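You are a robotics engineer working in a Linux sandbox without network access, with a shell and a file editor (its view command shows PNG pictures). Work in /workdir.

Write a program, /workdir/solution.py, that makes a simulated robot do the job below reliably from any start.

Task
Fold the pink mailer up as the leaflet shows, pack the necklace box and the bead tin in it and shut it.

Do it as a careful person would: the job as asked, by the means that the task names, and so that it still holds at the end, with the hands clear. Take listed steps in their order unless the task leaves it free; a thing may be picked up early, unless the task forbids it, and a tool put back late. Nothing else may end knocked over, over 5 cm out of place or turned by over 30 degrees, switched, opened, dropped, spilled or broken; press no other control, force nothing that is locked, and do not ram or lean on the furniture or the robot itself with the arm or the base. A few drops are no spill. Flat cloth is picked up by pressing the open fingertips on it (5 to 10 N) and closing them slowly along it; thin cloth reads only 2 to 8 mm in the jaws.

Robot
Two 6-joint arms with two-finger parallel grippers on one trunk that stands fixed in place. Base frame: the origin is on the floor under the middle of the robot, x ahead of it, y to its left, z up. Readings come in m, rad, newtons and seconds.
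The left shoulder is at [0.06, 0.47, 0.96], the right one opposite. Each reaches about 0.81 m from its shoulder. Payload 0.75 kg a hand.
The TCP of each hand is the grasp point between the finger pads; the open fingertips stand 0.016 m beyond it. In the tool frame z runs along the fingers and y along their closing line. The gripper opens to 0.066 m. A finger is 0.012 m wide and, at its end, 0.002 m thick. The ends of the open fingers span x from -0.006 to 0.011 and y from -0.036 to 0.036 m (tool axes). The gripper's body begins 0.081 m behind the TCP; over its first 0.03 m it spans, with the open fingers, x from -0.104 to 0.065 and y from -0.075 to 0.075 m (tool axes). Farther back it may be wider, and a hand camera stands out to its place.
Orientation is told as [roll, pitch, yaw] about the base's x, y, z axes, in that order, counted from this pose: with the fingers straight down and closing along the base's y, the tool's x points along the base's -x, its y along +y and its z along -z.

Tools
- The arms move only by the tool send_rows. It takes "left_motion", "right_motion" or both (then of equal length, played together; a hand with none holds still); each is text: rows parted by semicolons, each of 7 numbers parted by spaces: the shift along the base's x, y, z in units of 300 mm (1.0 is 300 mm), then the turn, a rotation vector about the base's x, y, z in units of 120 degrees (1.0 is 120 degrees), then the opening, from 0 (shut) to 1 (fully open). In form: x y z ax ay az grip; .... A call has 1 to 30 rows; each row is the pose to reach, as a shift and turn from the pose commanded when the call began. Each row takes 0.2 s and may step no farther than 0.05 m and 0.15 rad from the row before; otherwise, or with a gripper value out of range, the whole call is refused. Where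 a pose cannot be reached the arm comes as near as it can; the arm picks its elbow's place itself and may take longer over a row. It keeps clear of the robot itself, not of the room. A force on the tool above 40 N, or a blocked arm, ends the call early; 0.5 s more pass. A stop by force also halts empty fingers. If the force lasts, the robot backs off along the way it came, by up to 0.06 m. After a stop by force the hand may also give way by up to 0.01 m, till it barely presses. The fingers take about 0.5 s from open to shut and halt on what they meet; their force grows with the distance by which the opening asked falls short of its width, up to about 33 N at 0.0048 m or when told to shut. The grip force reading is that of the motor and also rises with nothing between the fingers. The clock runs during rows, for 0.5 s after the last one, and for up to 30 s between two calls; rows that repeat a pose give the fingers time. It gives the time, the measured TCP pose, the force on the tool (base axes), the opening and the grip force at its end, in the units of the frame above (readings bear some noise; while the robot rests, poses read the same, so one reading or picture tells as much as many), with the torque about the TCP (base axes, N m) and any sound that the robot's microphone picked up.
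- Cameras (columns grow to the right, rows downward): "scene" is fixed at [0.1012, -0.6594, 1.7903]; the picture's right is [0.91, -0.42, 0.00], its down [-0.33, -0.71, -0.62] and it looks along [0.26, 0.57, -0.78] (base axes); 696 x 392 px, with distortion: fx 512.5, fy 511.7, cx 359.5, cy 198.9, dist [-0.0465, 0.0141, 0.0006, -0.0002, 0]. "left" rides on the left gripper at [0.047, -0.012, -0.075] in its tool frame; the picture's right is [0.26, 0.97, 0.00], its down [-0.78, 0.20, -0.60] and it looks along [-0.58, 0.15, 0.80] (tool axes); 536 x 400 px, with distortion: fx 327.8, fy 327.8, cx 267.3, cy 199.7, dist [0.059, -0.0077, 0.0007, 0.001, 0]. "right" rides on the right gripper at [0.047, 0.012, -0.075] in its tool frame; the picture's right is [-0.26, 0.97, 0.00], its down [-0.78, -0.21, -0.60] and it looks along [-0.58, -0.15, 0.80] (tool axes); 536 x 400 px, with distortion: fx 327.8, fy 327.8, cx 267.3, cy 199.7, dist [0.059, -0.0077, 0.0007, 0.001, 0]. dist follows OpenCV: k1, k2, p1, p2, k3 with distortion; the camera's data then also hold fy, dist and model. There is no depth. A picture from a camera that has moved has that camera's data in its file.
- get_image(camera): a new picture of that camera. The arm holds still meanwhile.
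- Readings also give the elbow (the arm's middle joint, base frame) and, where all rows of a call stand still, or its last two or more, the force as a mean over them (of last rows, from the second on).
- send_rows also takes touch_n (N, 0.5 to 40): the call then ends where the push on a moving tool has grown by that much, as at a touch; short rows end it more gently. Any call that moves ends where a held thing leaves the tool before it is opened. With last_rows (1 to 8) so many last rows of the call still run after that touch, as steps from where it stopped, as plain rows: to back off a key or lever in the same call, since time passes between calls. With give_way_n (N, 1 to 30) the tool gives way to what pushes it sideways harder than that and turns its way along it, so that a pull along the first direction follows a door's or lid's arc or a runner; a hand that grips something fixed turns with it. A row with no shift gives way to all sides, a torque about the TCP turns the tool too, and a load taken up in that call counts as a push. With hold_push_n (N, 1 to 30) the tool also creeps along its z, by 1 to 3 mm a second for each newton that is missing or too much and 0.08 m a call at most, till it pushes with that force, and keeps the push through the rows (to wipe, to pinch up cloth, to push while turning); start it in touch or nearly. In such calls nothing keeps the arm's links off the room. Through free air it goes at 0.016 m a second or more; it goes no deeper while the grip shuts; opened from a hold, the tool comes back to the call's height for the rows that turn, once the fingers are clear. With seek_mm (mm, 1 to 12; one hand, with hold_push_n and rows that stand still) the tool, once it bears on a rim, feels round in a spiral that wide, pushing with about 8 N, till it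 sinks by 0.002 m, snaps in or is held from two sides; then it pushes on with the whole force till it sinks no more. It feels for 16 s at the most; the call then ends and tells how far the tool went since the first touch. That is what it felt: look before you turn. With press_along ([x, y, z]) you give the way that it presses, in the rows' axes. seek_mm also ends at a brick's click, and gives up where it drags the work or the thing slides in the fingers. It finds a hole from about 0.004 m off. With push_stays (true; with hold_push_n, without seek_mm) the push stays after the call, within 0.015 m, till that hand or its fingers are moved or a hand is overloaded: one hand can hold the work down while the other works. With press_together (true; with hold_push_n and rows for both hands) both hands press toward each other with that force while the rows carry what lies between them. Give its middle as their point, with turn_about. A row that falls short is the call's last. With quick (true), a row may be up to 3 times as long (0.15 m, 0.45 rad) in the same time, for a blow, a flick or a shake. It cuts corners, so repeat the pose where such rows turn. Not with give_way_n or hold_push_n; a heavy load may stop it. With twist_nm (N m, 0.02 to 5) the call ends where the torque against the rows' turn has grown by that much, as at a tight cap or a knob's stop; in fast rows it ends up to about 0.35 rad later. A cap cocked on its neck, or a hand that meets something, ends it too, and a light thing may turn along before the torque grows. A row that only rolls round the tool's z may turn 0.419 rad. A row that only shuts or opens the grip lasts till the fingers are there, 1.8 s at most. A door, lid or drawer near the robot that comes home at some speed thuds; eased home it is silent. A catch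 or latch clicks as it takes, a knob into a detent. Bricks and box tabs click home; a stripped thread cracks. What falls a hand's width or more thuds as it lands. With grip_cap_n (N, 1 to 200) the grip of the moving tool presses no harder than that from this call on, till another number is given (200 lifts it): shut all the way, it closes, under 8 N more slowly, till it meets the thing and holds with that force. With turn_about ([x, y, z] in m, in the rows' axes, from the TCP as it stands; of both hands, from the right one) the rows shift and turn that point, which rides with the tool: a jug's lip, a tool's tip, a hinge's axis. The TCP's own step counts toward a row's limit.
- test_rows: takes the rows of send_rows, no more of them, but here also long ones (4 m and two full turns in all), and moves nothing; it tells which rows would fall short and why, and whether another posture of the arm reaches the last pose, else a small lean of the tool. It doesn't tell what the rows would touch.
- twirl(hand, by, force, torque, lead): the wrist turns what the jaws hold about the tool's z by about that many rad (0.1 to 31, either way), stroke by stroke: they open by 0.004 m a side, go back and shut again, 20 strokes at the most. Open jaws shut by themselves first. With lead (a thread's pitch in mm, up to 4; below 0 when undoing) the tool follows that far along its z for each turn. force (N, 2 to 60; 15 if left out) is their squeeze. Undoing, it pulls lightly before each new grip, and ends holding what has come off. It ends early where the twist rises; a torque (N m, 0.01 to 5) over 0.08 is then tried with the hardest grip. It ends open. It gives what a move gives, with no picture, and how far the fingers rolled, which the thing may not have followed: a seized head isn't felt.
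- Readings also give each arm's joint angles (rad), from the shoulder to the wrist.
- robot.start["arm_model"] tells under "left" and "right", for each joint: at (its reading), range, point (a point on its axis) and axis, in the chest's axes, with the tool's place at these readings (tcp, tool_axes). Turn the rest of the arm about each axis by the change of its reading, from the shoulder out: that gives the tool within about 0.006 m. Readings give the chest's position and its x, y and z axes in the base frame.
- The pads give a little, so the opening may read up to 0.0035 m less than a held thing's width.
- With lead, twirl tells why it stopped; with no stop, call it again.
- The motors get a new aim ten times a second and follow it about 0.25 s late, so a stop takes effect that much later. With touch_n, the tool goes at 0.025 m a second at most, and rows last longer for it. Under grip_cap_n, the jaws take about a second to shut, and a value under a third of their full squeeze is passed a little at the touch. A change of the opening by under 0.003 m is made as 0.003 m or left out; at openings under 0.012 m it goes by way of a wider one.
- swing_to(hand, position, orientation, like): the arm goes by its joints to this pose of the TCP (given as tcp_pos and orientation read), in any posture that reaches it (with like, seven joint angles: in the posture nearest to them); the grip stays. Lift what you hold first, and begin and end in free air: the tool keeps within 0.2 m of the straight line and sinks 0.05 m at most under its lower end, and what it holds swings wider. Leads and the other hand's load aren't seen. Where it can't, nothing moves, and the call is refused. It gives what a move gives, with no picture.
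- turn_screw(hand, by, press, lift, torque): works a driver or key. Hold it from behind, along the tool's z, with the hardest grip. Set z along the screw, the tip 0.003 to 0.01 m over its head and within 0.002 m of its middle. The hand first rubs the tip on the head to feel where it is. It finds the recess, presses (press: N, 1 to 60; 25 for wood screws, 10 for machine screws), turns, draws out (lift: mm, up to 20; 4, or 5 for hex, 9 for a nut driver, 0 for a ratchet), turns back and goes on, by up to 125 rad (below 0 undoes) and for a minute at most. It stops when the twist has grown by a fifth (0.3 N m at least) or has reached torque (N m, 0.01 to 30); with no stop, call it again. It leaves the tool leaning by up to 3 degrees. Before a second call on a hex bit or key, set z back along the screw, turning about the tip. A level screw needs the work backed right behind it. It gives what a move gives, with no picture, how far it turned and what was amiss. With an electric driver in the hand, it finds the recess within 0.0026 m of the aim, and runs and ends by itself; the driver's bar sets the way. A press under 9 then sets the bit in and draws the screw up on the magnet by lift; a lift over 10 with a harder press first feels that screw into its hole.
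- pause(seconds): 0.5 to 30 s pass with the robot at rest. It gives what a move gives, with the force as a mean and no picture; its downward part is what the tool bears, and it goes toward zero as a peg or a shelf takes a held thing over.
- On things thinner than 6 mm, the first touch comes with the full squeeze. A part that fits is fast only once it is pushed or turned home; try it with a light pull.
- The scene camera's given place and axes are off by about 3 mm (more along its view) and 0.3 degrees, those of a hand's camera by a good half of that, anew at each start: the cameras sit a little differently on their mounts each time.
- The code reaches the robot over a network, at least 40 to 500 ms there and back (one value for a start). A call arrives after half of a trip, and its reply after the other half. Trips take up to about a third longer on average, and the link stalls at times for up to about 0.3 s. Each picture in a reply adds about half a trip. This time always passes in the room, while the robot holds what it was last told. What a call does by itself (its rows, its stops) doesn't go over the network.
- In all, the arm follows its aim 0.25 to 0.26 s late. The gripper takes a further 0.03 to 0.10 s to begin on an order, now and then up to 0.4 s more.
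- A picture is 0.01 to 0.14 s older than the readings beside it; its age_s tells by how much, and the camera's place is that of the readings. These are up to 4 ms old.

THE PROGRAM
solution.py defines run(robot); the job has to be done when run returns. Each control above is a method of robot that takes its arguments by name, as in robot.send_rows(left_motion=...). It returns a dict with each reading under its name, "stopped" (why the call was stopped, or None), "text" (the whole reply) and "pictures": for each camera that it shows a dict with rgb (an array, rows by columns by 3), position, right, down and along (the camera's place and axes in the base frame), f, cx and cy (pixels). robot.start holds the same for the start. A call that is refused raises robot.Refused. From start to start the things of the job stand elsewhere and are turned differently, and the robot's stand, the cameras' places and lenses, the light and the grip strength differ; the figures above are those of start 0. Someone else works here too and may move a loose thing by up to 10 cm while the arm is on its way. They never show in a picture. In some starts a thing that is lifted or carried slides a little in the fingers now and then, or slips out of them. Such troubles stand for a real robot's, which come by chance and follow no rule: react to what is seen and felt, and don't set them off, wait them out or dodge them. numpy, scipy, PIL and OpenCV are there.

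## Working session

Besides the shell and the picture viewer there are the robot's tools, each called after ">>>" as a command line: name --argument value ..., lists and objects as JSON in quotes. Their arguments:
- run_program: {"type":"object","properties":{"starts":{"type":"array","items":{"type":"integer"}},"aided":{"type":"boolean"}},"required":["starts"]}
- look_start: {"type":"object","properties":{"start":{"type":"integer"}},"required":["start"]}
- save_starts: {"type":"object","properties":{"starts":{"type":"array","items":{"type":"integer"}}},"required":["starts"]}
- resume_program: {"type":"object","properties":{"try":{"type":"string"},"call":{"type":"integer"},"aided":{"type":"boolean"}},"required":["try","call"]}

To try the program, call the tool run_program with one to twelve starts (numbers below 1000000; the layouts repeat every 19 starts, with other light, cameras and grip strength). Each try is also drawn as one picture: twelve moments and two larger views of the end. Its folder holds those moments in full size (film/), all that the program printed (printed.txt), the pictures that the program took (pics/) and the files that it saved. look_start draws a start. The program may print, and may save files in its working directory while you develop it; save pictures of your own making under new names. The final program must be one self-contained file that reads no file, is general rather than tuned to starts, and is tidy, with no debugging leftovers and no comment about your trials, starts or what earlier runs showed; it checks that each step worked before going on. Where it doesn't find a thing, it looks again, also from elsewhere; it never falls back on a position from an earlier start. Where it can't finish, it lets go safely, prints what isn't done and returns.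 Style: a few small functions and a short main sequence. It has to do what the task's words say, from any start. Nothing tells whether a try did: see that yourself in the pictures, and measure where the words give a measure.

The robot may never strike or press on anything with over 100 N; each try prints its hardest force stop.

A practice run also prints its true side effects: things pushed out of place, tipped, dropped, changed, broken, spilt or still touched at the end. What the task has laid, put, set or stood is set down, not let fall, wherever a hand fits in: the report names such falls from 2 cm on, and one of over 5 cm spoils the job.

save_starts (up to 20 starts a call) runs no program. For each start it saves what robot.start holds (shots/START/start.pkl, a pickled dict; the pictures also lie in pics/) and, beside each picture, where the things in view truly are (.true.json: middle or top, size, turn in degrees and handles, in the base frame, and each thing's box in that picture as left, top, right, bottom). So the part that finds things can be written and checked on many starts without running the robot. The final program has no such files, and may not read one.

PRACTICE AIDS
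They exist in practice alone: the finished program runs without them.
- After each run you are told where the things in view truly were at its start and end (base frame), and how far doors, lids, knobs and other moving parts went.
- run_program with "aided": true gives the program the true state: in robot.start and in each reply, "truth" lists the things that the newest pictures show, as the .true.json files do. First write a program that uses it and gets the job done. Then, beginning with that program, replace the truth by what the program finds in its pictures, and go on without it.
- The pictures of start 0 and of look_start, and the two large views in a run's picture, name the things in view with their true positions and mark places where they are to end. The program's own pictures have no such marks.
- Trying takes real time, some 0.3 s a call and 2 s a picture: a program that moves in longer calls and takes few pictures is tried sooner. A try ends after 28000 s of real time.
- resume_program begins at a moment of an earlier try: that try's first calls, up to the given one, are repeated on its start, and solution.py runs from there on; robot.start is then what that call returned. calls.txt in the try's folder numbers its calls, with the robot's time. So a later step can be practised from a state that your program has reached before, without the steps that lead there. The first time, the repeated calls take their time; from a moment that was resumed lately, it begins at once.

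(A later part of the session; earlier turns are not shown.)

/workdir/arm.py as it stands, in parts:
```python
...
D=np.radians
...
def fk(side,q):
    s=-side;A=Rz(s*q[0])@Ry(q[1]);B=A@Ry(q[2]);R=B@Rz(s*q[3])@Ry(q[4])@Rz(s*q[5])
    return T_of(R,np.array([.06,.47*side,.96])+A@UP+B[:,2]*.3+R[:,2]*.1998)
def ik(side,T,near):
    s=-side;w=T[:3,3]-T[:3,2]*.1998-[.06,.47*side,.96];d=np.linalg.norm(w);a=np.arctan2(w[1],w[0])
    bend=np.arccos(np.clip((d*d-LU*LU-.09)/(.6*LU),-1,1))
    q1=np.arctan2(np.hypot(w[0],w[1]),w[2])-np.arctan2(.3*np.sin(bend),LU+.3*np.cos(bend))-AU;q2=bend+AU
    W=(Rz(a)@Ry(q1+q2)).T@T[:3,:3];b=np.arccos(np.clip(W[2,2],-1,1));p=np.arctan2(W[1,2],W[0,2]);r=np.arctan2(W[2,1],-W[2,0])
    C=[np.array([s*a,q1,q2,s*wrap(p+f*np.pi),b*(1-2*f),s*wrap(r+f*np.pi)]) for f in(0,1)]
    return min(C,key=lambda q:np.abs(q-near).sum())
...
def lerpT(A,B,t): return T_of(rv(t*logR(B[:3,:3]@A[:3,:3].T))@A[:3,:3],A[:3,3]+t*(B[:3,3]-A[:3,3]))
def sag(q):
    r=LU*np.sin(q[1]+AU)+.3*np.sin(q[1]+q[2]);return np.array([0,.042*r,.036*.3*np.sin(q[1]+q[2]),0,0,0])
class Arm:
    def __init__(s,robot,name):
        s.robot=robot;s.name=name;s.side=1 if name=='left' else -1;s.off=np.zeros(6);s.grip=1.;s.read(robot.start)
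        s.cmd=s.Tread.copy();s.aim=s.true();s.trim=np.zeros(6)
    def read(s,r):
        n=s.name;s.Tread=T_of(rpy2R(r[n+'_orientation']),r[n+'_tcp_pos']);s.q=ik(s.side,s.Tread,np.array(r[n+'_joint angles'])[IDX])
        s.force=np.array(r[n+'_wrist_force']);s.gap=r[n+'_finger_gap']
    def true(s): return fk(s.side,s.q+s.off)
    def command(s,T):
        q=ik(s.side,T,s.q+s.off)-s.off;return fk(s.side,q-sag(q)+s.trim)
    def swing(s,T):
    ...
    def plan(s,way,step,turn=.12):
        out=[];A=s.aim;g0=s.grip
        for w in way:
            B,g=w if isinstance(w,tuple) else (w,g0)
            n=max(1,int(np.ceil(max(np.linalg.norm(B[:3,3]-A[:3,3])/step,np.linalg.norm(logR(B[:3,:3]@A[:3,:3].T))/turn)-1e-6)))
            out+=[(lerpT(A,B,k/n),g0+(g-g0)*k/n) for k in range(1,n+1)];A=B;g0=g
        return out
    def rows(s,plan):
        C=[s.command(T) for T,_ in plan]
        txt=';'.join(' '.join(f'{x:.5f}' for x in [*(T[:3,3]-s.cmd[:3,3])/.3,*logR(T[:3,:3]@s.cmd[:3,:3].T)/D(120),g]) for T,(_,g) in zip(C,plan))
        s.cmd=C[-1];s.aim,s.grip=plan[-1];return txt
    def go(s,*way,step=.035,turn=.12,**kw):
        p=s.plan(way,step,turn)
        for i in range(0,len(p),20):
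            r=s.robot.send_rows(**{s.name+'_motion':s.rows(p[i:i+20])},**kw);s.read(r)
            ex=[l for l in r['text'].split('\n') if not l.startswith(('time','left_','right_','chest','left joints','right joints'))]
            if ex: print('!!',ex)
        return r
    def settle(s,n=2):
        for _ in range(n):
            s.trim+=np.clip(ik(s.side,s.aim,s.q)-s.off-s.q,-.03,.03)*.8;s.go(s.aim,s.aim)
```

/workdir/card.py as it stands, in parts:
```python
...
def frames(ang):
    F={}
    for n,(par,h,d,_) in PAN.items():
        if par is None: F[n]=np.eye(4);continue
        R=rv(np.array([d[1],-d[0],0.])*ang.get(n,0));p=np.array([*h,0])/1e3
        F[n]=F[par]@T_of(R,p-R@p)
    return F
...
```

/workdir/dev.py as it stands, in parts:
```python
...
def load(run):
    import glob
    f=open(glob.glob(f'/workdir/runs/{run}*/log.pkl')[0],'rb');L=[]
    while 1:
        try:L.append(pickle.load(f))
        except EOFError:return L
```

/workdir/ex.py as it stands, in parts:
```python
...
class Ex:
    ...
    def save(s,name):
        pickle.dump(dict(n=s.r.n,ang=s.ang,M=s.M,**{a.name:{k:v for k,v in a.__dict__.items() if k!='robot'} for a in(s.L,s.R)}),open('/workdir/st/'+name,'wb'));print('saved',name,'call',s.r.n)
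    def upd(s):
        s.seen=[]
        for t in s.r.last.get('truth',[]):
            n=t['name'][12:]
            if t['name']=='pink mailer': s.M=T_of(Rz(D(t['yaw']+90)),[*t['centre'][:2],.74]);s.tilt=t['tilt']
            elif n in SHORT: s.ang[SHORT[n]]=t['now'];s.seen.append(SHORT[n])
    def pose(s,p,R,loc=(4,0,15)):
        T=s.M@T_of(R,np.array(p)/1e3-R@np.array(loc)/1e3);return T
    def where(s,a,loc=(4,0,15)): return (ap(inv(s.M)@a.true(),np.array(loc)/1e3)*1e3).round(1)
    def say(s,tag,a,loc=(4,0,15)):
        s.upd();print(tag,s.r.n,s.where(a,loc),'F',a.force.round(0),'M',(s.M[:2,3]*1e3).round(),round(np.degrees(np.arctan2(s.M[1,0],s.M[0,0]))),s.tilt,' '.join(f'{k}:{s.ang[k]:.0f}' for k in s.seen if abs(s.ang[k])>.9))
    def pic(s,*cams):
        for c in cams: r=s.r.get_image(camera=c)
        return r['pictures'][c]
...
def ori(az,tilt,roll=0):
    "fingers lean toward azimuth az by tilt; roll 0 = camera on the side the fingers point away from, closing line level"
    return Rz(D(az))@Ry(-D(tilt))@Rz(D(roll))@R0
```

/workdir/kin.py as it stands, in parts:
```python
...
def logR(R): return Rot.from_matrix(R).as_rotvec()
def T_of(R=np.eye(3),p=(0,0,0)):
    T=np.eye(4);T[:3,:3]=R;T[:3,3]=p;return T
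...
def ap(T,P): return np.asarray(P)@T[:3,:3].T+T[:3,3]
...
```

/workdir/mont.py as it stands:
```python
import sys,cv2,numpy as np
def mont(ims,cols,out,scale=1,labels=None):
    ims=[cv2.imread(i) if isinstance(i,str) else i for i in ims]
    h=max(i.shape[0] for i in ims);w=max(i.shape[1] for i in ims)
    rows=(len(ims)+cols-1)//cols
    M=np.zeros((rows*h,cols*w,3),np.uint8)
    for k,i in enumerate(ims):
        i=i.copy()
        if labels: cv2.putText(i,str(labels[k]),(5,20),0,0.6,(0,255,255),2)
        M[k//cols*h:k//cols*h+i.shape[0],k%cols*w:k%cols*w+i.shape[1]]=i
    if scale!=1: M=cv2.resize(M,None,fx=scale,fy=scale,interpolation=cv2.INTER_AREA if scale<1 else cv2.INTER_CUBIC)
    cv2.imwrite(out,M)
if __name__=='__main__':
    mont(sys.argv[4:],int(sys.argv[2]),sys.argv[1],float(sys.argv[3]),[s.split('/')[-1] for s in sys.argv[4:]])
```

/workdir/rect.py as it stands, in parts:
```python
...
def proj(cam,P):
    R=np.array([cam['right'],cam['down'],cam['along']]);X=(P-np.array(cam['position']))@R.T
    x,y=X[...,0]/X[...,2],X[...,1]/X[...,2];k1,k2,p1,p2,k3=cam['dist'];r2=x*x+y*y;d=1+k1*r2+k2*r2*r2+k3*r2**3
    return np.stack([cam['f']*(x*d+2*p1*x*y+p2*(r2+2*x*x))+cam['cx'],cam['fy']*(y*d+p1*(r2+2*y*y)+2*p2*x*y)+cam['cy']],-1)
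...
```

```bash
cd /workdir
python3 - <<'E'
s=open('arm.py').read()
s=s.replace("def sag(q):","""KJ=np.array([80,280,220,60,40,12.])
def jac(side,q,loc=(0,0,0)):
    p=ap(fk(side,q),loc);return np.array([(ap(fk(side,q+1e-6*e),loc)-p)/1e-6 for e in np.eye(6)]).T
def sag(q):""")
s=s.replace("s.trim=np.zeros(6)","s.trim=np.zeros(6);s.F=np.zeros(3);s.loc=np.array([.004,0,.015])")
s=s.replace("""def command(s,T):
        q=ik(s.side,T,s.q+s.off)-s.off;return fk(s.side,q-sag(q)+s.trim)""","""def command(s,T,F=np.zeros(3)):
        q=ik(s.side,T,s.q+s.off)-s.off;return fk(s.side,q-sag(q)+s.trim+jac(s.side,q,s.loc).T@F/KJ)""")
s=s.replace("""out=[];A=s.aim;g0=s.grip""","""out=[];A=s.aim;g0=s.grip;F0=s.F""")
s=s.replace("""B,g=w if isinstance(w,tuple) else (w,g0)""","""w=w if isinstance(w,tuple) else (w,);B=w[0];g=w[1] if len(w)>1 and w[1] is not None else g0;F=np.array(w[2],float) if len(w)>2 else F0""")
s=s.replace("""np.linalg.norm(logR(B[:3,:3]@A[:3,:3].T))/turn)""","""np.linalg.norm(logR(B[:3,:3]@A[:3,:3].T))/turn,np.linalg.norm(F-F0)/3)""")
s=s.replace("g0+(g-g0)*k/n) for k in range(1,n+1)];A=B;g0=g","g0+(g-g0)*k/n,F0+(F-F0)*k/n) for k in range(1,n+1)];A=B;g0=g;F0=F")
s=s.replace("C=[s.command(T) for T,_ in plan]","C=[s.command(T,F) for T,_,F in plan]").replace("for T,(_,g) in zip","for T,(_,g,_) in zip").replace("s.aim,s.grip=plan[-1]","s.aim,s.grip,s.F=plan[-1]")
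s=s.replace("'left joints','right joints')","'left joints','right joints','stops so')").replace("            if ex: print('!!',ex)","            if ex: print('!!',[x[:150] for x in ex])\n            if 'is now the measured' in r['text']: s.cmd=s.Tread.copy()")
open('arm.py','w').write(s)
E
cat > solution.py <<'E'
import sys;sys.path.insert(0,'/workdir')
from ex import *
def run(robot):
    e=Ex(robot,'/workdir/st/a0');L,R=e.L,e.R
    R.go((e.pose((0,-30,60),ori(80,35)),.7));R.go(e.pose((0,-30,12),ori(80,35)));R.settle();e.say('R',R)
    for F in(0,4,8,12): R.go((e.pose((0,-30,3),ori(80,35)),None,(0,0,-F)));e.say(F,R)
    O=ori(-90,15,90);loc=(4,33,15);L.loc=np.array(loc)/1e3
    L.go(e.pose((0,237,20),O,loc));L.go(e.pose((0,237,8),O,loc));L.settle();e.say('L',L,loc)
    for F in(0,2,4): L.go((e.pose((0,237,0),O,loc),None,(0,0,-F)));e.say(F,L,loc)
    e.save('a1');e.pic('left','scene')
    for g in(.85,.7,.55,.4): L.go((L.aim,g),L.aim);e.say(g,L,(4,33*g,15))
    e.pic('left','scene');loc=(4,33*.4,15)
    for v,z in((216,12),(212,20),(200,30),(190,45)): L.go((e.pose((0,v,z),O,loc),None,(0,0,0)),step=.004);e.say(v,L,loc)
    e.pic('left','scene')
E
```

```text
(no output)
```

>>> resume_program --try "004_start10" --call 14 --aided true

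```text
start 10: the program ran to its end; ended at 55 s after 29 calls; force stops 0; side effects: order box is still touched; picture: runs/005_start10/film.png
truly, at the start (base frame, m): pink mailer middle [0.315, 0.112, 0.741], turned -89.0 degrees; necklace box middle [0.33, -0.316, 0.758], turned 129.0 degrees; pink mailer inside top [0.319, 0.112, 0.743], turned -89.0 degrees; bead tin middle [0.415, -0.257, 0.757], turned -55.0 degrees; pink mailer front wall middle [0.222, 0.11, 0.741], turned to 0.0 degrees (shut 90.0, open 0.0); pink mailer right outer wall middle [0.317, -0.018, 0.741], turned to 0.0 degrees (shut 90.0, open 0.0); pink mailer right front ear middle [0.226, -0.012, 0.741], turned to -0.0 degrees (shut 90.0, open 0.0); pink mailer right wall top middle [0.318, -0.052, 0.741], turned to 0.0 degrees (shut 90.0, open 0.0); pink mailer right inner wall middle [0.319, -0.087, 0.741], turned to 0.0 degrees (shut 90.0, open 0.0); pink mailer back wall middle [0.408, 0.114, 0.741], turned to -0.0 degrees (shut 90.0, open 0.0); pink mailer right back ear middle [0.409, -0.008, 0.741], turned to 0.0 degrees (shut 90.0, open 0.0); blue bead board middle [0.362, -0.294, 0.744], turned 125.0 degrees; pink mailer left front ear middle [0.22, 0.233, 0.741], turned to -0.0 degrees (shut 90.0, open 0.0); pink mailer left outer wall middle [0.312, 0.242, 0.741], turned to 0.0 degrees (shut 90.0, open 0.0); pink mailer left back ear middle [0.404, 0.237, 0.741], turned to 0.0 degrees (shut 90.0, open 0.0); pink mailer left wall top middle [0.311, 0.277, 0.741], turned to 0.0 degrees (shut 90.0, open 0.0)
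truly, at the end (base frame, m): pink mailer middle [0.314, 0.11, 0.741], turned -88.0 degrees; necklace box middle [0.33, -0.316, 0.758], turned 129.0 degrees; pink mailer inside top [0.318, 0.11, 0.743], turned -88.0 degrees; bead tin middle [0.415, -0.257, 0.757], turned -55.0 degrees; pink mailer left inner wall middle [0.308, 0.309, 0.742], turned to 0.6 degrees (shut 90.0, open 0.0); pink mailer left wall top middle [0.309, 0.275, 0.742], turned to 0.5 degrees (shut 90.0, open 0.0); pink mailer left outer wall middle [0.31, 0.24, 0.741], turned to -0.0 degrees (shut 90.0, open 0.0); pink mailer front wall middle [0.222, 0.107, 0.742], turned to 0.0 degrees (shut 90.0, open 0.0); pink mailer right outer wall middle [0.318, -0.02, 0.742], turned to 0.0 degrees (shut 90.0, open 0.0); pink mailer back wall middle [0.407, 0.113, 0.742], turned to 0.0 degrees (shut 90.0, open 0.0); pink mailer left front ear middle [0.219, 0.23, 0.742], turned to 0.1 degrees (shut 90.0, open 0.0); pink mailer left back ear middle [0.402, 0.235, 0.742], turned to 0.0 degrees (shut 90.0, open 0.0); pink mailer right front ear middle [0.226, -0.015, 0.742], turned to 0.0 degrees (shut 90.0, open 0.0); pink mailer right back ear middle [0.409, -0.01, 0.742], turned to 0.0 degrees (shut 90.0, open 0.0); pink mailer right wall top middle [0.319, -0.055, 0.742], turned to 0.0 degrees (shut 90.0, open 0.0); pink mailer right inner wall middle [0.32, -0.089, 0.742], turned to 0.0 degrees (shut 90.0, open 0.0)
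truly, parts that move: pink mailer front wall turns from 90 (shut) to 0 (open) degrees: 0 at the start, 0 to 0 on the way, 0 at the end; pink mailer right outer wall turns from 90 (shut) to 0 (open) degrees: 0 at the start, 0 to 0 on the way, 0 at the end; pink mailer right front ear turns from 90 (shut) to 0 (open) degrees: -0 at the start, -0 to -0 on the way, 0 at the end; pink mailer right wall top turns from 90 (shut) to 0 (open) degrees: 0 at the start, 0 to 0 on the way, 0 at the end; pink mailer right inner wall turns from 90 (shut) to 0 (open) degrees: 0 at the start, 0 to 0 on the way, 0 at the end; pink mailer back wall turns from 90 (shut) to 0 (open) degrees: -0 at the start, -0 to -0 on the way, 0 at the end; pink mailer right back ear turns from 90 (shut) to 0 (open) degrees: 0 at the start, 0 to 0 on the way, 0 at the end; pink mailer left front ear turns from 90 (shut) to 0 (open) degrees: -0 at the start, -0 to 0.1 on the way, 0.1 at the end
R 18 [  0.7 -28.2  13.5] F [-1. -3.  3.] M [315. 112.] 1 0 
0 19 [  0.2 -29.2   5.1] F [-4. -5.  6.] M [315. 112.] 1 0 
4 20 [  0.7 -29.3   5. ] F [-4. -8. 10.] M [314. 113.] 1 0 
8 21 [  0.6 -29.4   4.8] F [-0. -4.  9.] M [314. 113.] 1 0 
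12 22 [  0.5 -29.4   4.7] F [-1. -4. 13.] M [314. 113.] 1 0 
L 26 [ -1.  237.9   7.3] F [-1.  0.  1.] M [314. 113.] 1 0 
0 27 [ -0.8 238.4  -0.4] F [-2.  0.  5.] M [314. 113.] 1 0 
2 28 [ -1.  238.7  -1.1] F [-4.  2.  3.] M [314. 113.] 1 0 
4 29 [ -1.  238.8  -1.2] F [-3.  2.  6.] M [314. 113.] 1 0 
saved a1 call 29
0.85 32 [ -2.2 234.5  -1.1] F [-1.  1.  6.] M [314. 113.] 1 0 
0.7 33 [ -1.8 230.4   0.1] F [-1.  1.  4.] M [314. 113.] 1 0 
0.55 34 [ -1.  230.    0.7] F [1. 4. 2.] M [314. 112.] 1 0 
0.4 35 [  3.9 230.1   1.7] F [-1.  8.  3.] M [314. 110.] 2 0 
216 38 [ -2.  218.7   5.6] F [ 4. -1. -7.] M [314. 110.] 2 0 
212 39 [ -4.3 217.1  13.1] F [ 0.  2. -8.] M [314. 110.] 2 0 
200 40 [ -5.4 206.2  22.4] F [-1.  2. -7.] M [314. 110.] 2 0 
190 41 [ -5.4 196.   37.2] F [-1.  2. -8.] M [314. 110.] 2 0
```

```bash
cd /workdir; cat > pics.py <<'E'
import sys,glob,cv2
from mont import mont
d=sorted(glob.glob('/workdir/runs/*'))[-1] if len(sys.argv)<2 or sys.argv[1]=='.' else glob.glob(f'/workdir/runs/{sys.argv[1]}*')[0]
P=[p for p in sorted(glob.glob(d+'/pics/*.png')) if '/000_' not in p]
if len(sys.argv)>2 and sys.argv[2]!='.': P=eval('P['+sys.argv[2]+']')
ims=[]
for p in P:
    im=cv2.imread(p)
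    if 'scene' in p: im=cv2.resize(im[0:260,210:558],(536,400),interpolation=cv2.INTER_CUBIC)
    ims.append(im)
mont(ims,min(len(P),int(sys.argv[3]) if len(sys.argv)>3 else 3),'/workdir/v/a.png',float(sys.argv[4]) if len(sys.argv)>4 else 1,[p.split('/')[-1][:-4] for p in P])
E
python3 pics.py
```

```text
(no output)
```

View /workdir/v/a.png

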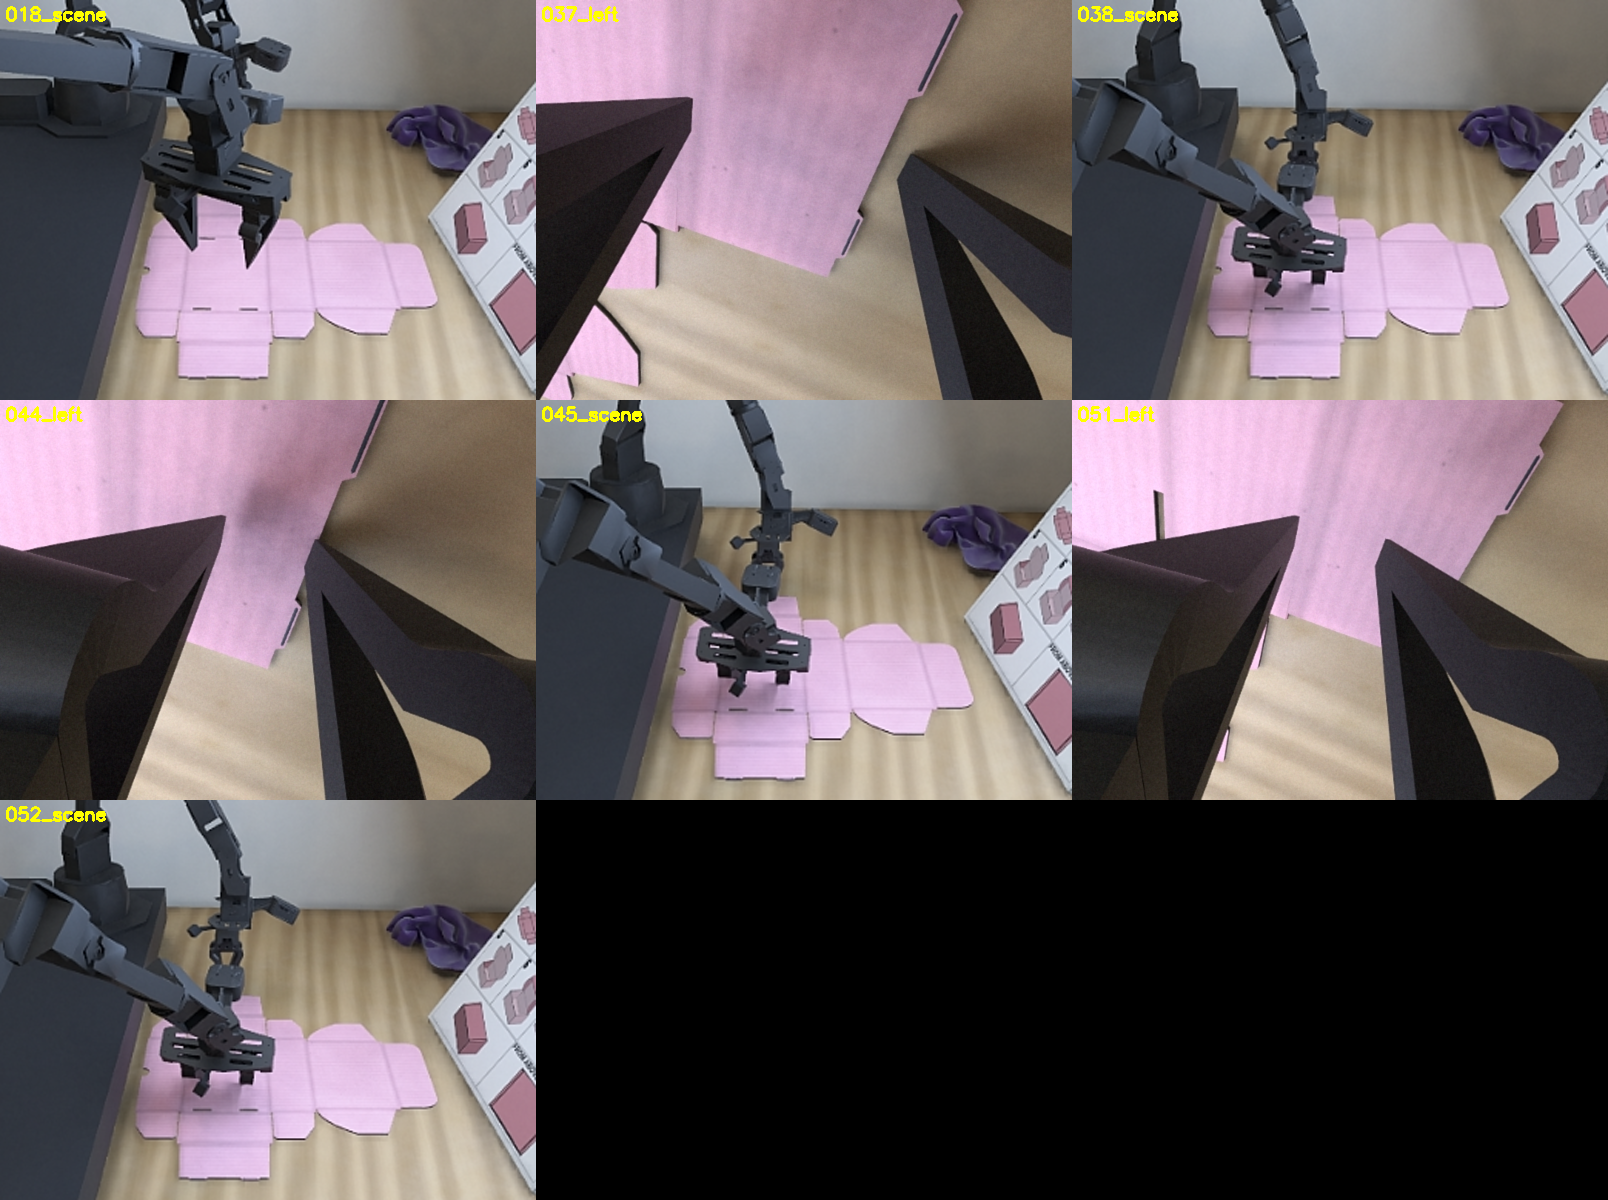

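```bash
cd /workdir; cat > solution.py <<'E'
import sys;sys.path.insert(0,'/workdir')
from ex import *
def run(robot):
    e=Ex(robot,'/workdir/st/a1');L,R=e.L,e.R;e.pic('scene')
    loc=(4,33,15)
    def rep(g): e.upd();return f"{e.where(L,(4,33*g,15))[1:]} {e.ang['outerL']:.0f},{e.ang['topL']:.0f},{e.ang['innerL']:.1f}"
    for tilt in(15,0,35,50):
        O=ori(-90,tilt,90)
        L.go((e.pose((0,240,10),O,loc),1,(0,0,0)));L.go(e.pose((0,234,5),O,loc));L.settle(1)
        L.go((e.pose((0,234,-1),O,loc),None,(0,0,-3)));out=[rep(1)]
        for F in((0,-4,-2),(0,-8,-1)): L.go((e.pose((0,229,-1),O,loc),None,F),step=.003);out.append(rep(1))
        for z in(1,3,5,7,10,14): L.go((e.pose((0,229,z),O,loc),None,(0,-8,0)),step=.001);out.append(rep(1))
        print(tilt,'|'.join(out))
        L.go((e.pose((0,240,15),O,loc),1,(0,0,0)));e.say('end',L)
E
```

```text
(no output)
```

>>> resume_program --try "005_start10" --call 29 --aided true

```text
start 10: the program ran to its end; ended at 111 s after 53 calls; force stops 0; side effects: order box is still touched; picture: runs/006_start10/film.png
truly, at the start (base frame, m): pink mailer middle [0.315, 0.112, 0.741], turned -89.0 degrees; necklace box middle [0.33, -0.316, 0.758], turned 129.0 degrees; pink mailer inside top [0.319, 0.112, 0.743], turned -89.0 degrees; bead tin middle [0.415, -0.257, 0.757], turned -55.0 degrees; pink mailer front wall middle [0.222, 0.11, 0.741], turned to 0.0 degrees (shut 90.0, open 0.0); pink mailer right outer wall middle [0.317, -0.018, 0.741], turned to 0.0 degrees (shut 90.0, open 0.0); pink mailer right front ear middle [0.226, -0.012, 0.741], turned to -0.0 degrees (shut 90.0, open 0.0); pink mailer right wall top middle [0.318, -0.052, 0.741], turned to 0.0 degrees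 (shut 90.0, open 0.0); pink mailer right inner wall middle [0.319, -0.087, 0.741], turned to 0.0 degrees (shut 90.0, open 0.0); pink mailer back wall middle [0.408, 0.114, 0.741], turned to -0.0 degrees (shut 90.0, open 0.0); pink mailer right back ear middle [0.409, -0.008, 0.741], turned to 0.0 degrees (shut 90.0, open 0.0); blue bead board middle [0.362, -0.294, 0.744], turned 125.0 degrees; pink mailer left front ear middle [0.22, 0.233, 0.741], turned to -0.0 degrees (shut 90.0, open 0.0); pink mailer left outer wall middle [0.312, 0.242, 0.741], turned to 0.0 degrees (shut 90.0, open 0.0); pink mailer left back ear middle [0.404, 0.237, 0.741], turned to 0.0 degrees (shut 90.0, open 0.0); pink mailer left wall top middle [0.311, 0.277, 0.741], turned to 0.0 degrees (shut 90.0, open 0.0)
truly, at the end (base frame, m): pink mailer middle [0.314, 0.111, 0.741], turned -88.0 degrees; necklace box middle [0.33, -0.316, 0.758], turned 129.0 degrees; pink mailer inside top [0.318, 0.111, 0.743], turned -88.0 degrees; bead tin middle [0.415, -0.257, 0.757], turned -55.0 degrees; pink mailer left inner wall middle [0.309, 0.31, 0.743], turned to 1.0 degrees (shut 90.0, open 0.0); pink mailer left wall top middle [0.31, 0.275, 0.742], turned to 0.9 degrees (shut 90.0, open 0.0); pink mailer front wall middle [0.221, 0.108, 0.742], turned to 0.0 degrees (shut 90.0, open 0.0); pink mailer right outer wall middle [0.318, -0.019, 0.742], turned to 0.0 degrees (shut 90.0, open 0.0); pink mailer back wall middle [0.407, 0.113, 0.742], turned to 0.0 degrees (shut 90.0, open 0.0); pink mailer left outer wall middle [0.311, 0.241, 0.742], turned to 0.0 degrees (shut 90.0, open 0.0); pink mailer right front ear middle [0.226, -0.014, 0.742], turned to 0.0 degrees (shut 90.0, open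 0.0); pink mailer right back ear middle [0.409, -0.009, 0.742], turned to 0.0 degrees (shut 90.0, open 0.0); pink mailer right wall top middle [0.319, -0.054, 0.742], turned to -0.0 degrees (shut 90.0, open 0.0); pink mailer left back ear middle [0.402, 0.235, 0.742], turned to 0.0 degrees (shut 90.0, open 0.0); pink mailer left front ear middle [0.219, 0.23, 0.742], turned to 0.0 degrees (shut 90.0, open 0.0); pink mailer right inner wall middle [0.319, -0.089, 0.742], turned to -0.0 degrees (shut 90.0, open 0.0)
truly, parts that move: pink mailer front wall turns from 90 (shut) to 0 (open) degrees: 0 at the start, 0 to 0 on the way, 0 at the end; pink mailer right outer wall turns from 90 (shut) to 0 (open) degrees: 0 at the start, 0 to 0 on the way, 0 at the end; pink mailer right front ear turns from 90 (shut) to 0 (open) degrees: -0 at the start, -0 to -0 on the way, 0 at the end; pink mailer right wall top turns from 90 (shut) to 0 (open) degrees: 0 at the start, 0 to 0 on the way, -0 at the end; pink mailer right inner wall turns from 90 (shut) to 0 (open) degrees: 0 at the start, 0 to 0 on the way, -0 at the end; pink mailer back wall turns from 90 (shut) to 0 (open) degrees: -0 at the start, -0 to -0 on the way, 0 at the end; pink mailer right back ear turns from 90 (shut) to 0 (open) degrees: 0 at the start, 0 to 0 on the way, 0 at the end; pink mailer left front ear turns from 90 (shut) to 0 (open) degrees: -0 at the start, -0 to -0 on the way, 0 at the end
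15 [233.9  -1.2] 0,-0,0.0|[233.7  -1.3] 0,-0,0.0|[233.6  -1.2] 0,-0,0.0|[230.5  -0.8] 0,0,-0.0|[230.4  -0.3] 0,0,-0.0|[230.6   0.4] 1,0,-0.0|[230.1   2.2] 1,0,-0.0|[230.1   4.8] 2,1,0.6|[229.7   8.9] 2,2,2.3
end 43 [ -0.3 204.3  20.2] F [ 7. -4. -5.] M [314. 112.] 1 0 innerL:1 topL:1
0 [234.4   1. ] -0,-0,1.1|[233.2   1.2] -0,-0,1.1|[232.9   1.3] -0,-0,1.1|[232.3   1. ] -0,-0,1.1|[229.8   0.8] -0,-0,0.6|[229.8   1.2] -0,0,0.6|[229.8   1.4] 0,0,0.6|[229.6   4.4] 0,2,1.8|[217.7   9. ] -0,1,1.1
end 56 [  2.4 200.9  12.8] F [ 6. -5. -6.] M [314. 111.] 1 0 innerL:1 topL:1
35 [234.2  -1. ] -0,1,1.1|[233.9  -0.9] -0,1,1.1|[230.7  -0.7] -0,1,1.0|[230.7  -0.7] 0,1,1.0|[227.6  -0.1] 2,1,1.1|[219.    3.2] 6,3,2.3|[218.4   6.3] 6,3,2.8|[217.9   7.9] 7,3,2.9|[217.7  12.1] 8,4,3.4
end 69 [ -2.5 209.8  29.7] F [ 6. -0. -7.] M [314. 111.] 2 0 innerL:1
50 [234.4  -1. ] 0,1,1.0|[232.2  -0.9] 0,1,1.0|[220.8   1.1] 3,2,1.4|[219.3   1.3] 4,2,1.4|[219.3   2. ] 4,2,1.4|[218.7   4.8] 5,2,1.9|[218.4   7. ] 6,2,2.1|[218.2   9.4] 6,3,2.5|[217.8  13.6] 8,4,3.0
end 82 [ -0.6 214.7  36.6] F [ 4. -1. -8.] M [314. 111.] 2 0 innerL:1
```

```bash
cd /workdir
cat > solution.py <<'E'
import sys;sys.path.insert(0,'/workdir')
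from ex import *
def run(robot):
    e=Ex(robot,'/workdir/st/a1');L,R=e.L,e.R;e.pic('scene')
    loc=(4,33,15)
    def rep(g=1): e.upd();return f"{e.ang['outerL']:.0f},{e.ang['topL']:.0f},{e.ang['innerL']:.0f}"
    O=ori(-90,45,90)
    L.go((e.pose((0,240,10),O,loc),1,(0,0,0)));L.go(e.pose((0,234,5),O,loc));L.settle(1)
    L.go((e.pose((0,234,-1),O,loc),None,(0,0,-3)))
    L.go((e.pose((0,229,-1),O,loc),None,(0,-8,-1)),step=.003)
    L.go((e.pose((0,215,8),O,loc),None,(0,0,0)),step=.003)
    def at(th,r=105): return e.pose((0,98+r*np.cos(D(th)),r*np.sin(D(th))),ori(-90,max(-25,min(45,65-th)),90),loc)
    for seq in((15,30,45,30,15),(30,45,60,75,60,45,30,15),(45,60,75,90,105,90,75,60,45,30),(60,90,105,120,105,90,75,60,45)):
        out=[]
        for th in seq:
            L.go(at(th),step=.01);out.append(f'{th}:'+rep())
            if th==max(seq): e.pic('scene')
        print(' '.join(out));e.say('',L,loc)
    L.go(at(45,170));e.pic('scene');e.say('',L,loc)
    for t in(1,5,20): e.r.pause(seconds=t);e.say(t,L)
E
```

```text
(no output)
```

>>> resume_program --try "005_start10" --call 29 --aided true

```text
start 10: the program crashed; ended at 79 s after 29 calls; force stops 2, the hardest at 49 N; side effects: order box is still touched; picture: runs/007_start10/film.png
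truly, at the start (base frame, m): pink mailer middle [0.315, 0.112, 0.741], turned -89.0 degrees; necklace box middle [0.33, -0.316, 0.758], turned 129.0 degrees; pink mailer inside top [0.319, 0.112, 0.743], turned -89.0 degrees; bead tin middle [0.415, -0.257, 0.757], turned -55.0 degrees; pink mailer front wall middle [0.222, 0.11, 0.741], turned to 0.0 degrees (shut 90.0, open 0.0); pink mailer right outer wall middle [0.317, -0.018, 0.741], turned to 0.0 degrees (shut 90.0, open 0.0); pink mailer right front ear middle [0.226, -0.012, 0.741], turned to -0.0 degrees (shut 90.0, open 0.0); pink mailer right wall top middle [0.318, -0.052, 0.741], turned to 0.0 degrees (shut 90.0, open 0.0); pink mailer right inner wall middle [0.319, -0.087, 0.741], turned to 0.0 degrees (shut 90.0, open 0.0); pink mailer back wall middle [0.408, 0.114, 0.741], turned to -0.0 degrees (shut 90.0, open 0.0); pink mailer right back ear middle [0.409, -0.008, 0.741], turned to 0.0 degrees (shut 90.0, open 0.0); blue bead board middle [0.362, -0.294, 0.744], turned 125.0 degrees; pink mailer left front ear middle [0.22, 0.233, 0.741], turned to -0.0 degrees (shut 90.0, open 0.0); pink mailer left outer wall middle [0.312, 0.242, 0.741], turned to 0.0 degrees (shut 90.0, open 0.0); pink mailer left back ear middle [0.404, 0.237, 0.741], turned to 0.0 degrees (shut 90.0, open 0.0); pink mailer left wall top middle [0.311, 0.277, 0.741], turned to 0.0 degrees (shut 90.0, open 0.0)
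truly, at the end (base frame, m): pink mailer middle [0.336, 0.093, 0.741], turned -89.0 degrees; necklace box middle [0.33, -0.316, 0.758], turned 129.0 degrees; pink mailer inside top [0.34, 0.093, 0.743], turned -89.0 degrees; bead tin middle [0.415, -0.257, 0.757], turned -55.0 degrees; pink mailer front wall middle [0.244, 0.092, 0.742], turned to 0.1 degrees (shut 90.0, open 0.0); pink mailer back wall middle [0.43, 0.094, 0.742], turned to 0.0 degrees (shut 90.0, open 0.0); pink mailer right outer wall middle [0.338, -0.037, 0.742], turned to 0.0 degrees (shut 90.0, open 0.0); pink mailer right front ear middle [0.246, -0.03, 0.742], turned to 0.0 degrees (shut 90.0, open 0.0); pink mailer right back ear middle [0.429, -0.028, 0.742], turned to 0.0 degrees (shut 90.0, open 0.0); pink mailer left outer wall middle [0.335, 0.223, 0.742], turned to 0.1 degrees (shut 90.0, open 0.0); pink mailer right wall top middle [0.338, -0.072, 0.742], turned to -0.0 degrees (shut 90.0, open 0.0); pink mailer left wall top middle [0.335, 0.258, 0.742], turned to -0.1 degrees (shut 90.0, open 0.0); pink mailer left inner wall middle [0.334, 0.289, 0.756], turned to 27.9 degrees (shut 90.0, open 0.0); pink mailer left back ear middle [0.427, 0.216, 0.742], turned to 0.0 degrees (shut 90.0, open 0.0); pink mailer left front ear middle [0.243, 0.214, 0.742], turned to 0.0 degrees (shut 90.0, open 0.0); pink mailer right inner wall middle [0.338, -0.106, 0.742], turned to 0.0 degrees (shut 90.0, open 0.0)
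truly, parts that move: pink mailer front wall turns from 90 (shut) to 0 (open) degrees: 0 at the start, 0 to 0.1 on the way, 0.1 at the end; pink mailer right outer wall turns from 90 (shut) to 0 (open) degrees: 0 at the start, 0 to 0.1 on the way, 0 at the end; pink mailer right front ear turns from 90 (shut) to 0 (open) degrees: -0 at the start, -0 to -0 on the way, 0 at the end; pink mailer right wall top turns from 90 (shut) to 0 (open) degrees: 0 at the start, 0 to 0 on the way, -0 at the end; pink mailer right inner wall turns from 90 (shut) to 0 (open) degrees: 0 at the start, 0 to 0 on the way, 0 at the end; pink mailer back wall turns from 90 (shut) to 0 (open) degrees: -0 at the start, -0 to -0 on the way, 0 at the end; pink mailer right back ear turns from 90 (shut) to 0 (open) degrees: 0 at the start, 0 to 0 on the way, 0 at the end; pink mailer left front ear turns from 90 (shut) to 0 (open) degrees: -0 at the start, -0 to -0 on the way, 0 at the end
15:-0,8,10 30:-0,0,54 45:0,-0,28 30:0,-0,28 15:0,-0,28
 42 [  1.  197.5  26.5] F [ 3. -2.  4.] M [318. 104.] 0 0 innerL:28
30:0,-0,28 45:0,-0,28 60:0,-0,28 75:0,-0,28 60:0,-0,28 45:0,-0,28 30:0,-0,28 15:0,-0,28
 51 [  1.8 197.3  27. ] F [ 2. -1.  4.] M [318. 104.] 0 0 innerL:28
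!! ['stopped in row 3 (left hand): the force on the tool passed its limit at 49 N (the readings are from after the stop) (hand on the other arm); the comma']
!! ['left hand out of reach, approached as far as the arm can: row 3 (row 3: the arm would meet the other arm; short by 0.009 m and 0.0 rad)', 'stopped in row 3 (left hand): the force on the tool passed its limit at 48 N (the readings are from after the stop) (hand on the other arm); the comma']
Traceback (most recent call last):
  File "solution.py", line 16, in run
    L.go(at(th),step=.01);out.append(f'{th}:'+rep())
    ~~~~^^^^^^^^^^^^^^^^^
  File "/workdir/arm.py", line 55, in go
    r=s.robot.send_rows(**{s.name+'_motion':s.rows(p[i:i+20])},**kw);s.read(r)
  File "/workdir/dev.py", line 10, in call
    r=getattr(s.r,name)(**kw);s.last=r
Refused: row 1 steps farther than a row can; nothing moved
```

```bash
cd /workdir
cat > top.py <<'E'
from rect import *
from mont import mont
out=[]
for s in range(19):
    d=pickle.load(open(f'shots/{s}/start.pkl','rb'));cam=d['pictures']['scene']
    x,y=np.meshgrid(np.arange(.95,.1,-.0028),np.arange(.65,-.5,-.0028),indexing='ij')
    p=proj(cam,np.stack([x,y,0*x+.742],-1)).astype('f4');im=cv2.remap(cam['rgb'][...,::-1].copy(),p[...,0],p[...,1],cv2.INTER_LINEAR)
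    f=lambda x,y:(int((.65-y)/.0028),int((.95-x)/.0028))
    for x in (.2,.4,.6,.8): cv2.line(im,f(x,.65),f(x,-.5),(0,255,0))
    for y in (.4,.2,0,-.2): cv2.line(im,f(.1,y),f(.95,y),(0,255,0) if y else (0,0,255))
    cv2.circle(im,f(.06,-.47),int(.7/.0028),(255,0,0))
    T={}
    for c in ('scene','left','right'):
        for t in json.load(open(f'shots/{s}/pics/000_{c}.true.json'))['things']: T[t['name']]=t
    for n in('blue bead board','necklace box','bead tin'):
        if n in T:
            t=T[n];b=cv2.boxPoints((t['centre'][:2],t['size'][:2],t['yaw']));cv2.polylines(im,[np.array([f(*q) for q in b])],True,(0,255,255))
    out.append(im)
mont(out,5,'v/a.png',1,list(range(19)))
E
python3 top.py
```

```text
(no output)
```

View /workdir/v/a.png

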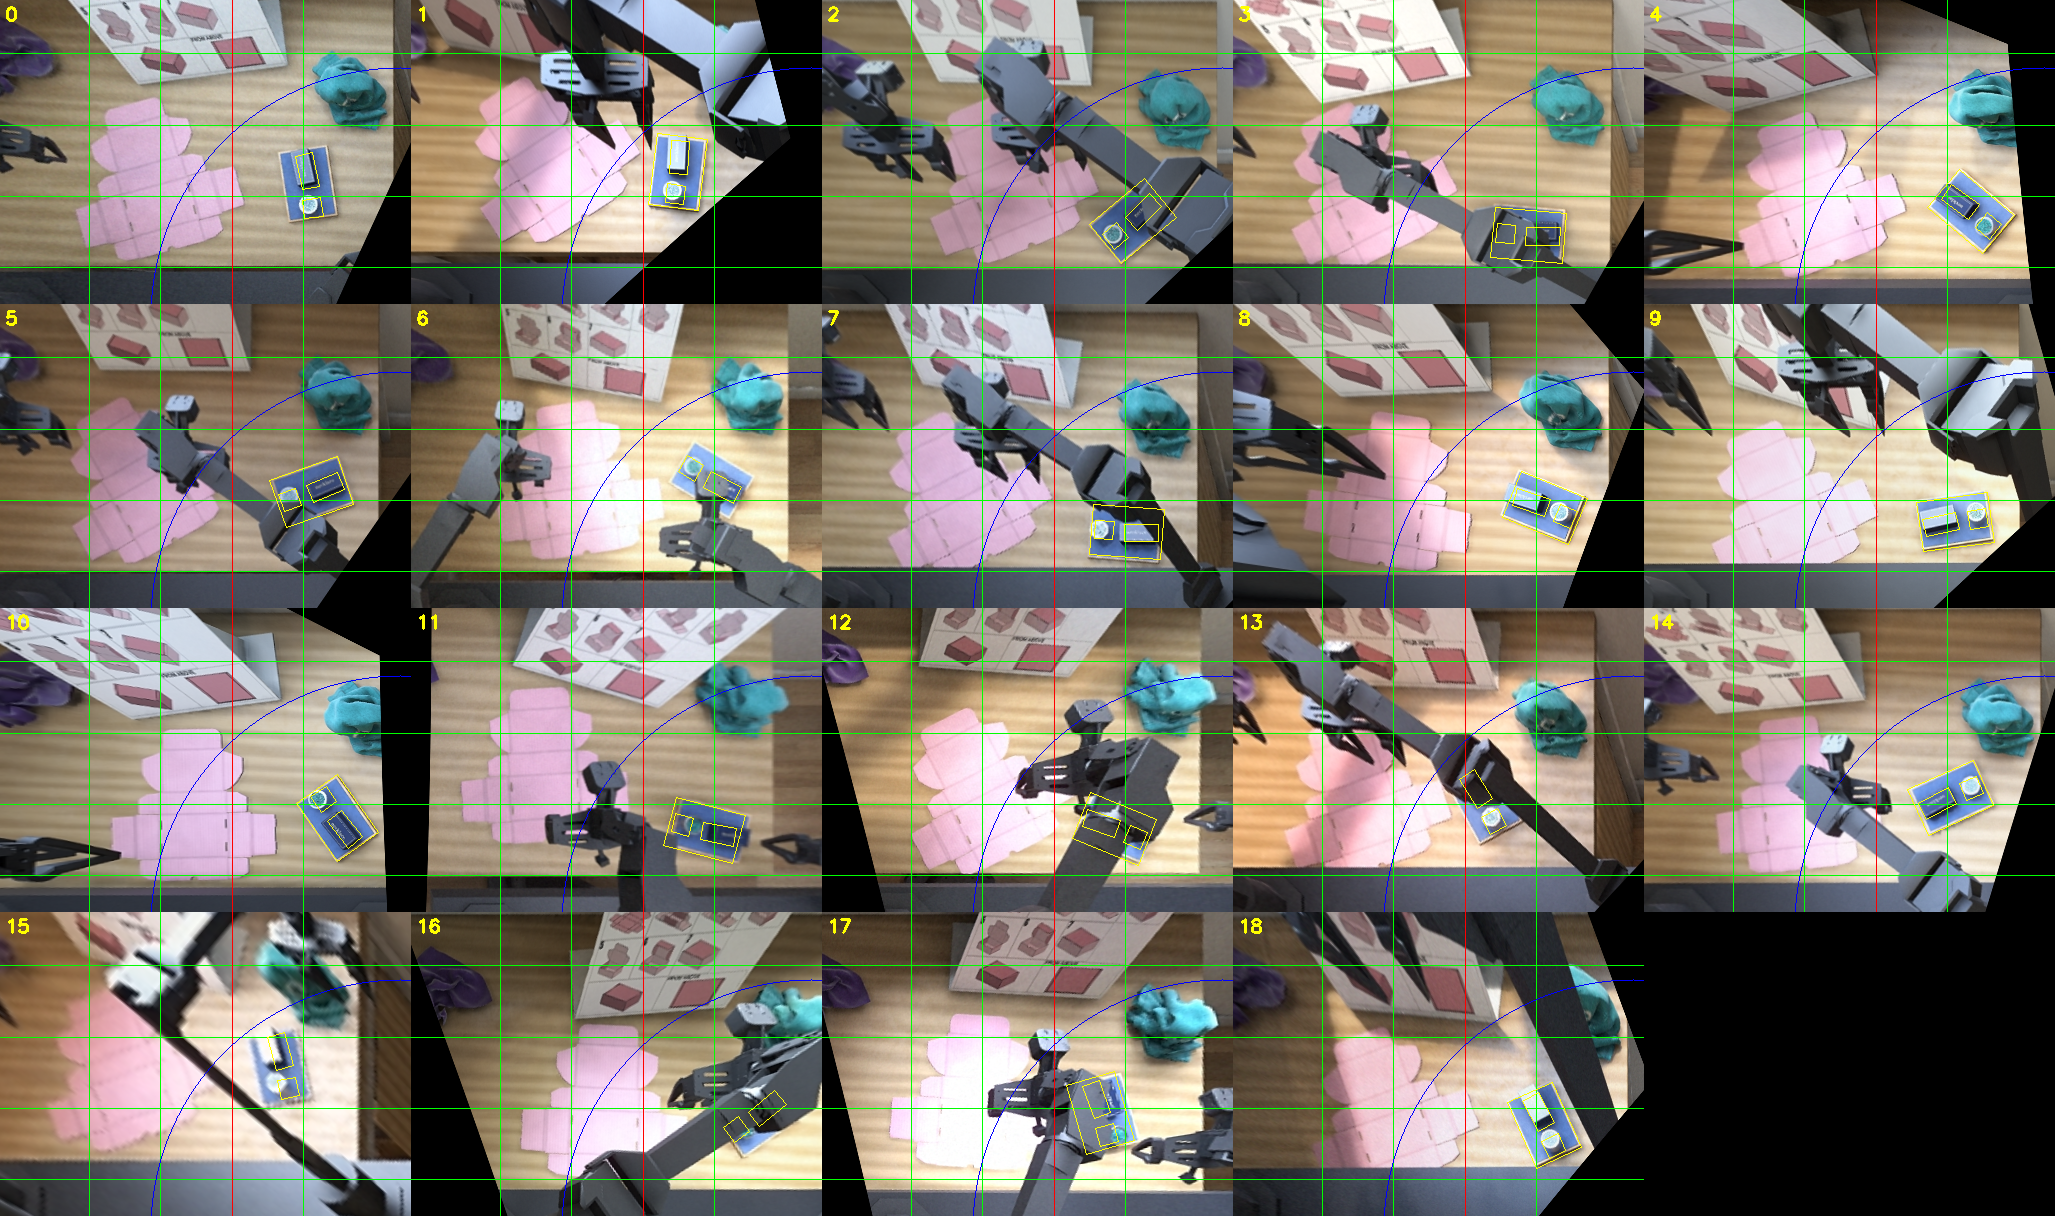

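```bash
cd /workdir
cat >> ex.py <<'E'
def grasp(e,panel,uv,d,ang,flip=1,depth=(4,0,15)):
    "tool pose with the fingertips at flat point uv of the panel, pointing along flat direction d"
    F=card.frames({k:D(v) for k,v in ang.items()})[panel];z=np.array([*d,0.]);z/=np.linalg.norm(z);y=np.array([0,0,-1.*flip])
    R=F[:3,:3]@np.array([np.cross(y,z),y,z]).T
    return e.pose(ap(F,np.array([*uv,0])/1e3)*1e3+[0,0,1.4],R,depth)
E
cat > solution.py <<'E'
import sys;sys.path.insert(0,'/workdir')
from ex import *
def run(robot):
    e=Ex(robot,'/workdir/st/a1');L,R=e.L,e.R;e.pic('scene')
    loc=(4,33,15)
    O=ori(-90,45,90)
    L.go((e.pose((0,240,10),O,loc),1,(0,0,0)));L.go(e.pose((0,234,5),O,loc));L.settle(1)
    L.go((e.pose((0,234,-1),O,loc),None,(0,0,-3)))
    L.go((e.pose((0,229,-1),O,loc),None,(0,-8,-1)),step=.003);e.say('w',L,loc)
    L.go((e.pose((0,217,0),O,loc),None,(0,-4,0)),step=.003);e.say('w',L,loc)
    L.go((e.pose((0,205,4),O,loc),None,(0,0,0)),step=.003);e.say('w',L,loc)
    G=lambda o,t,i:grasp(e,'innerL',(0,208),(0,-1),dict(outerL=o,topL=t,innerL=i))
    L.go((G(18,14,13),.15),step=.005);e.say('g',L);L.go((L.aim,0),L.aim,L.aim);e.say('g',L)
    e.save('a2')
    R.go((R.aim,None,(0,0,0)),e.pose((0,-60,80),ori(80,35)),e.pose((0,-220,120),ori(80,35)));e.pic('scene')
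    for o in(30,45,60,75,90,105,120):
        L.go(G(o,max(0,40-o)*.6,max(0,40-o)*.6),step=.01);e.say(o,L)
        if o in(60,120): e.pic('scene')
    L.go((L.aim,1),L.aim,L.aim);e.say('open',L)
    for o in(105,90,75): L.go(G(o,0,0),step=.01);e.say(o,L)
    L.go(T_of(p=[0,0,.06])@L.aim);e.say('off',L);e.pic('scene')
    for t in(1,5,20): e.r.pause(seconds=t);e.say(t,L)
E
```

```text
(no output)
```

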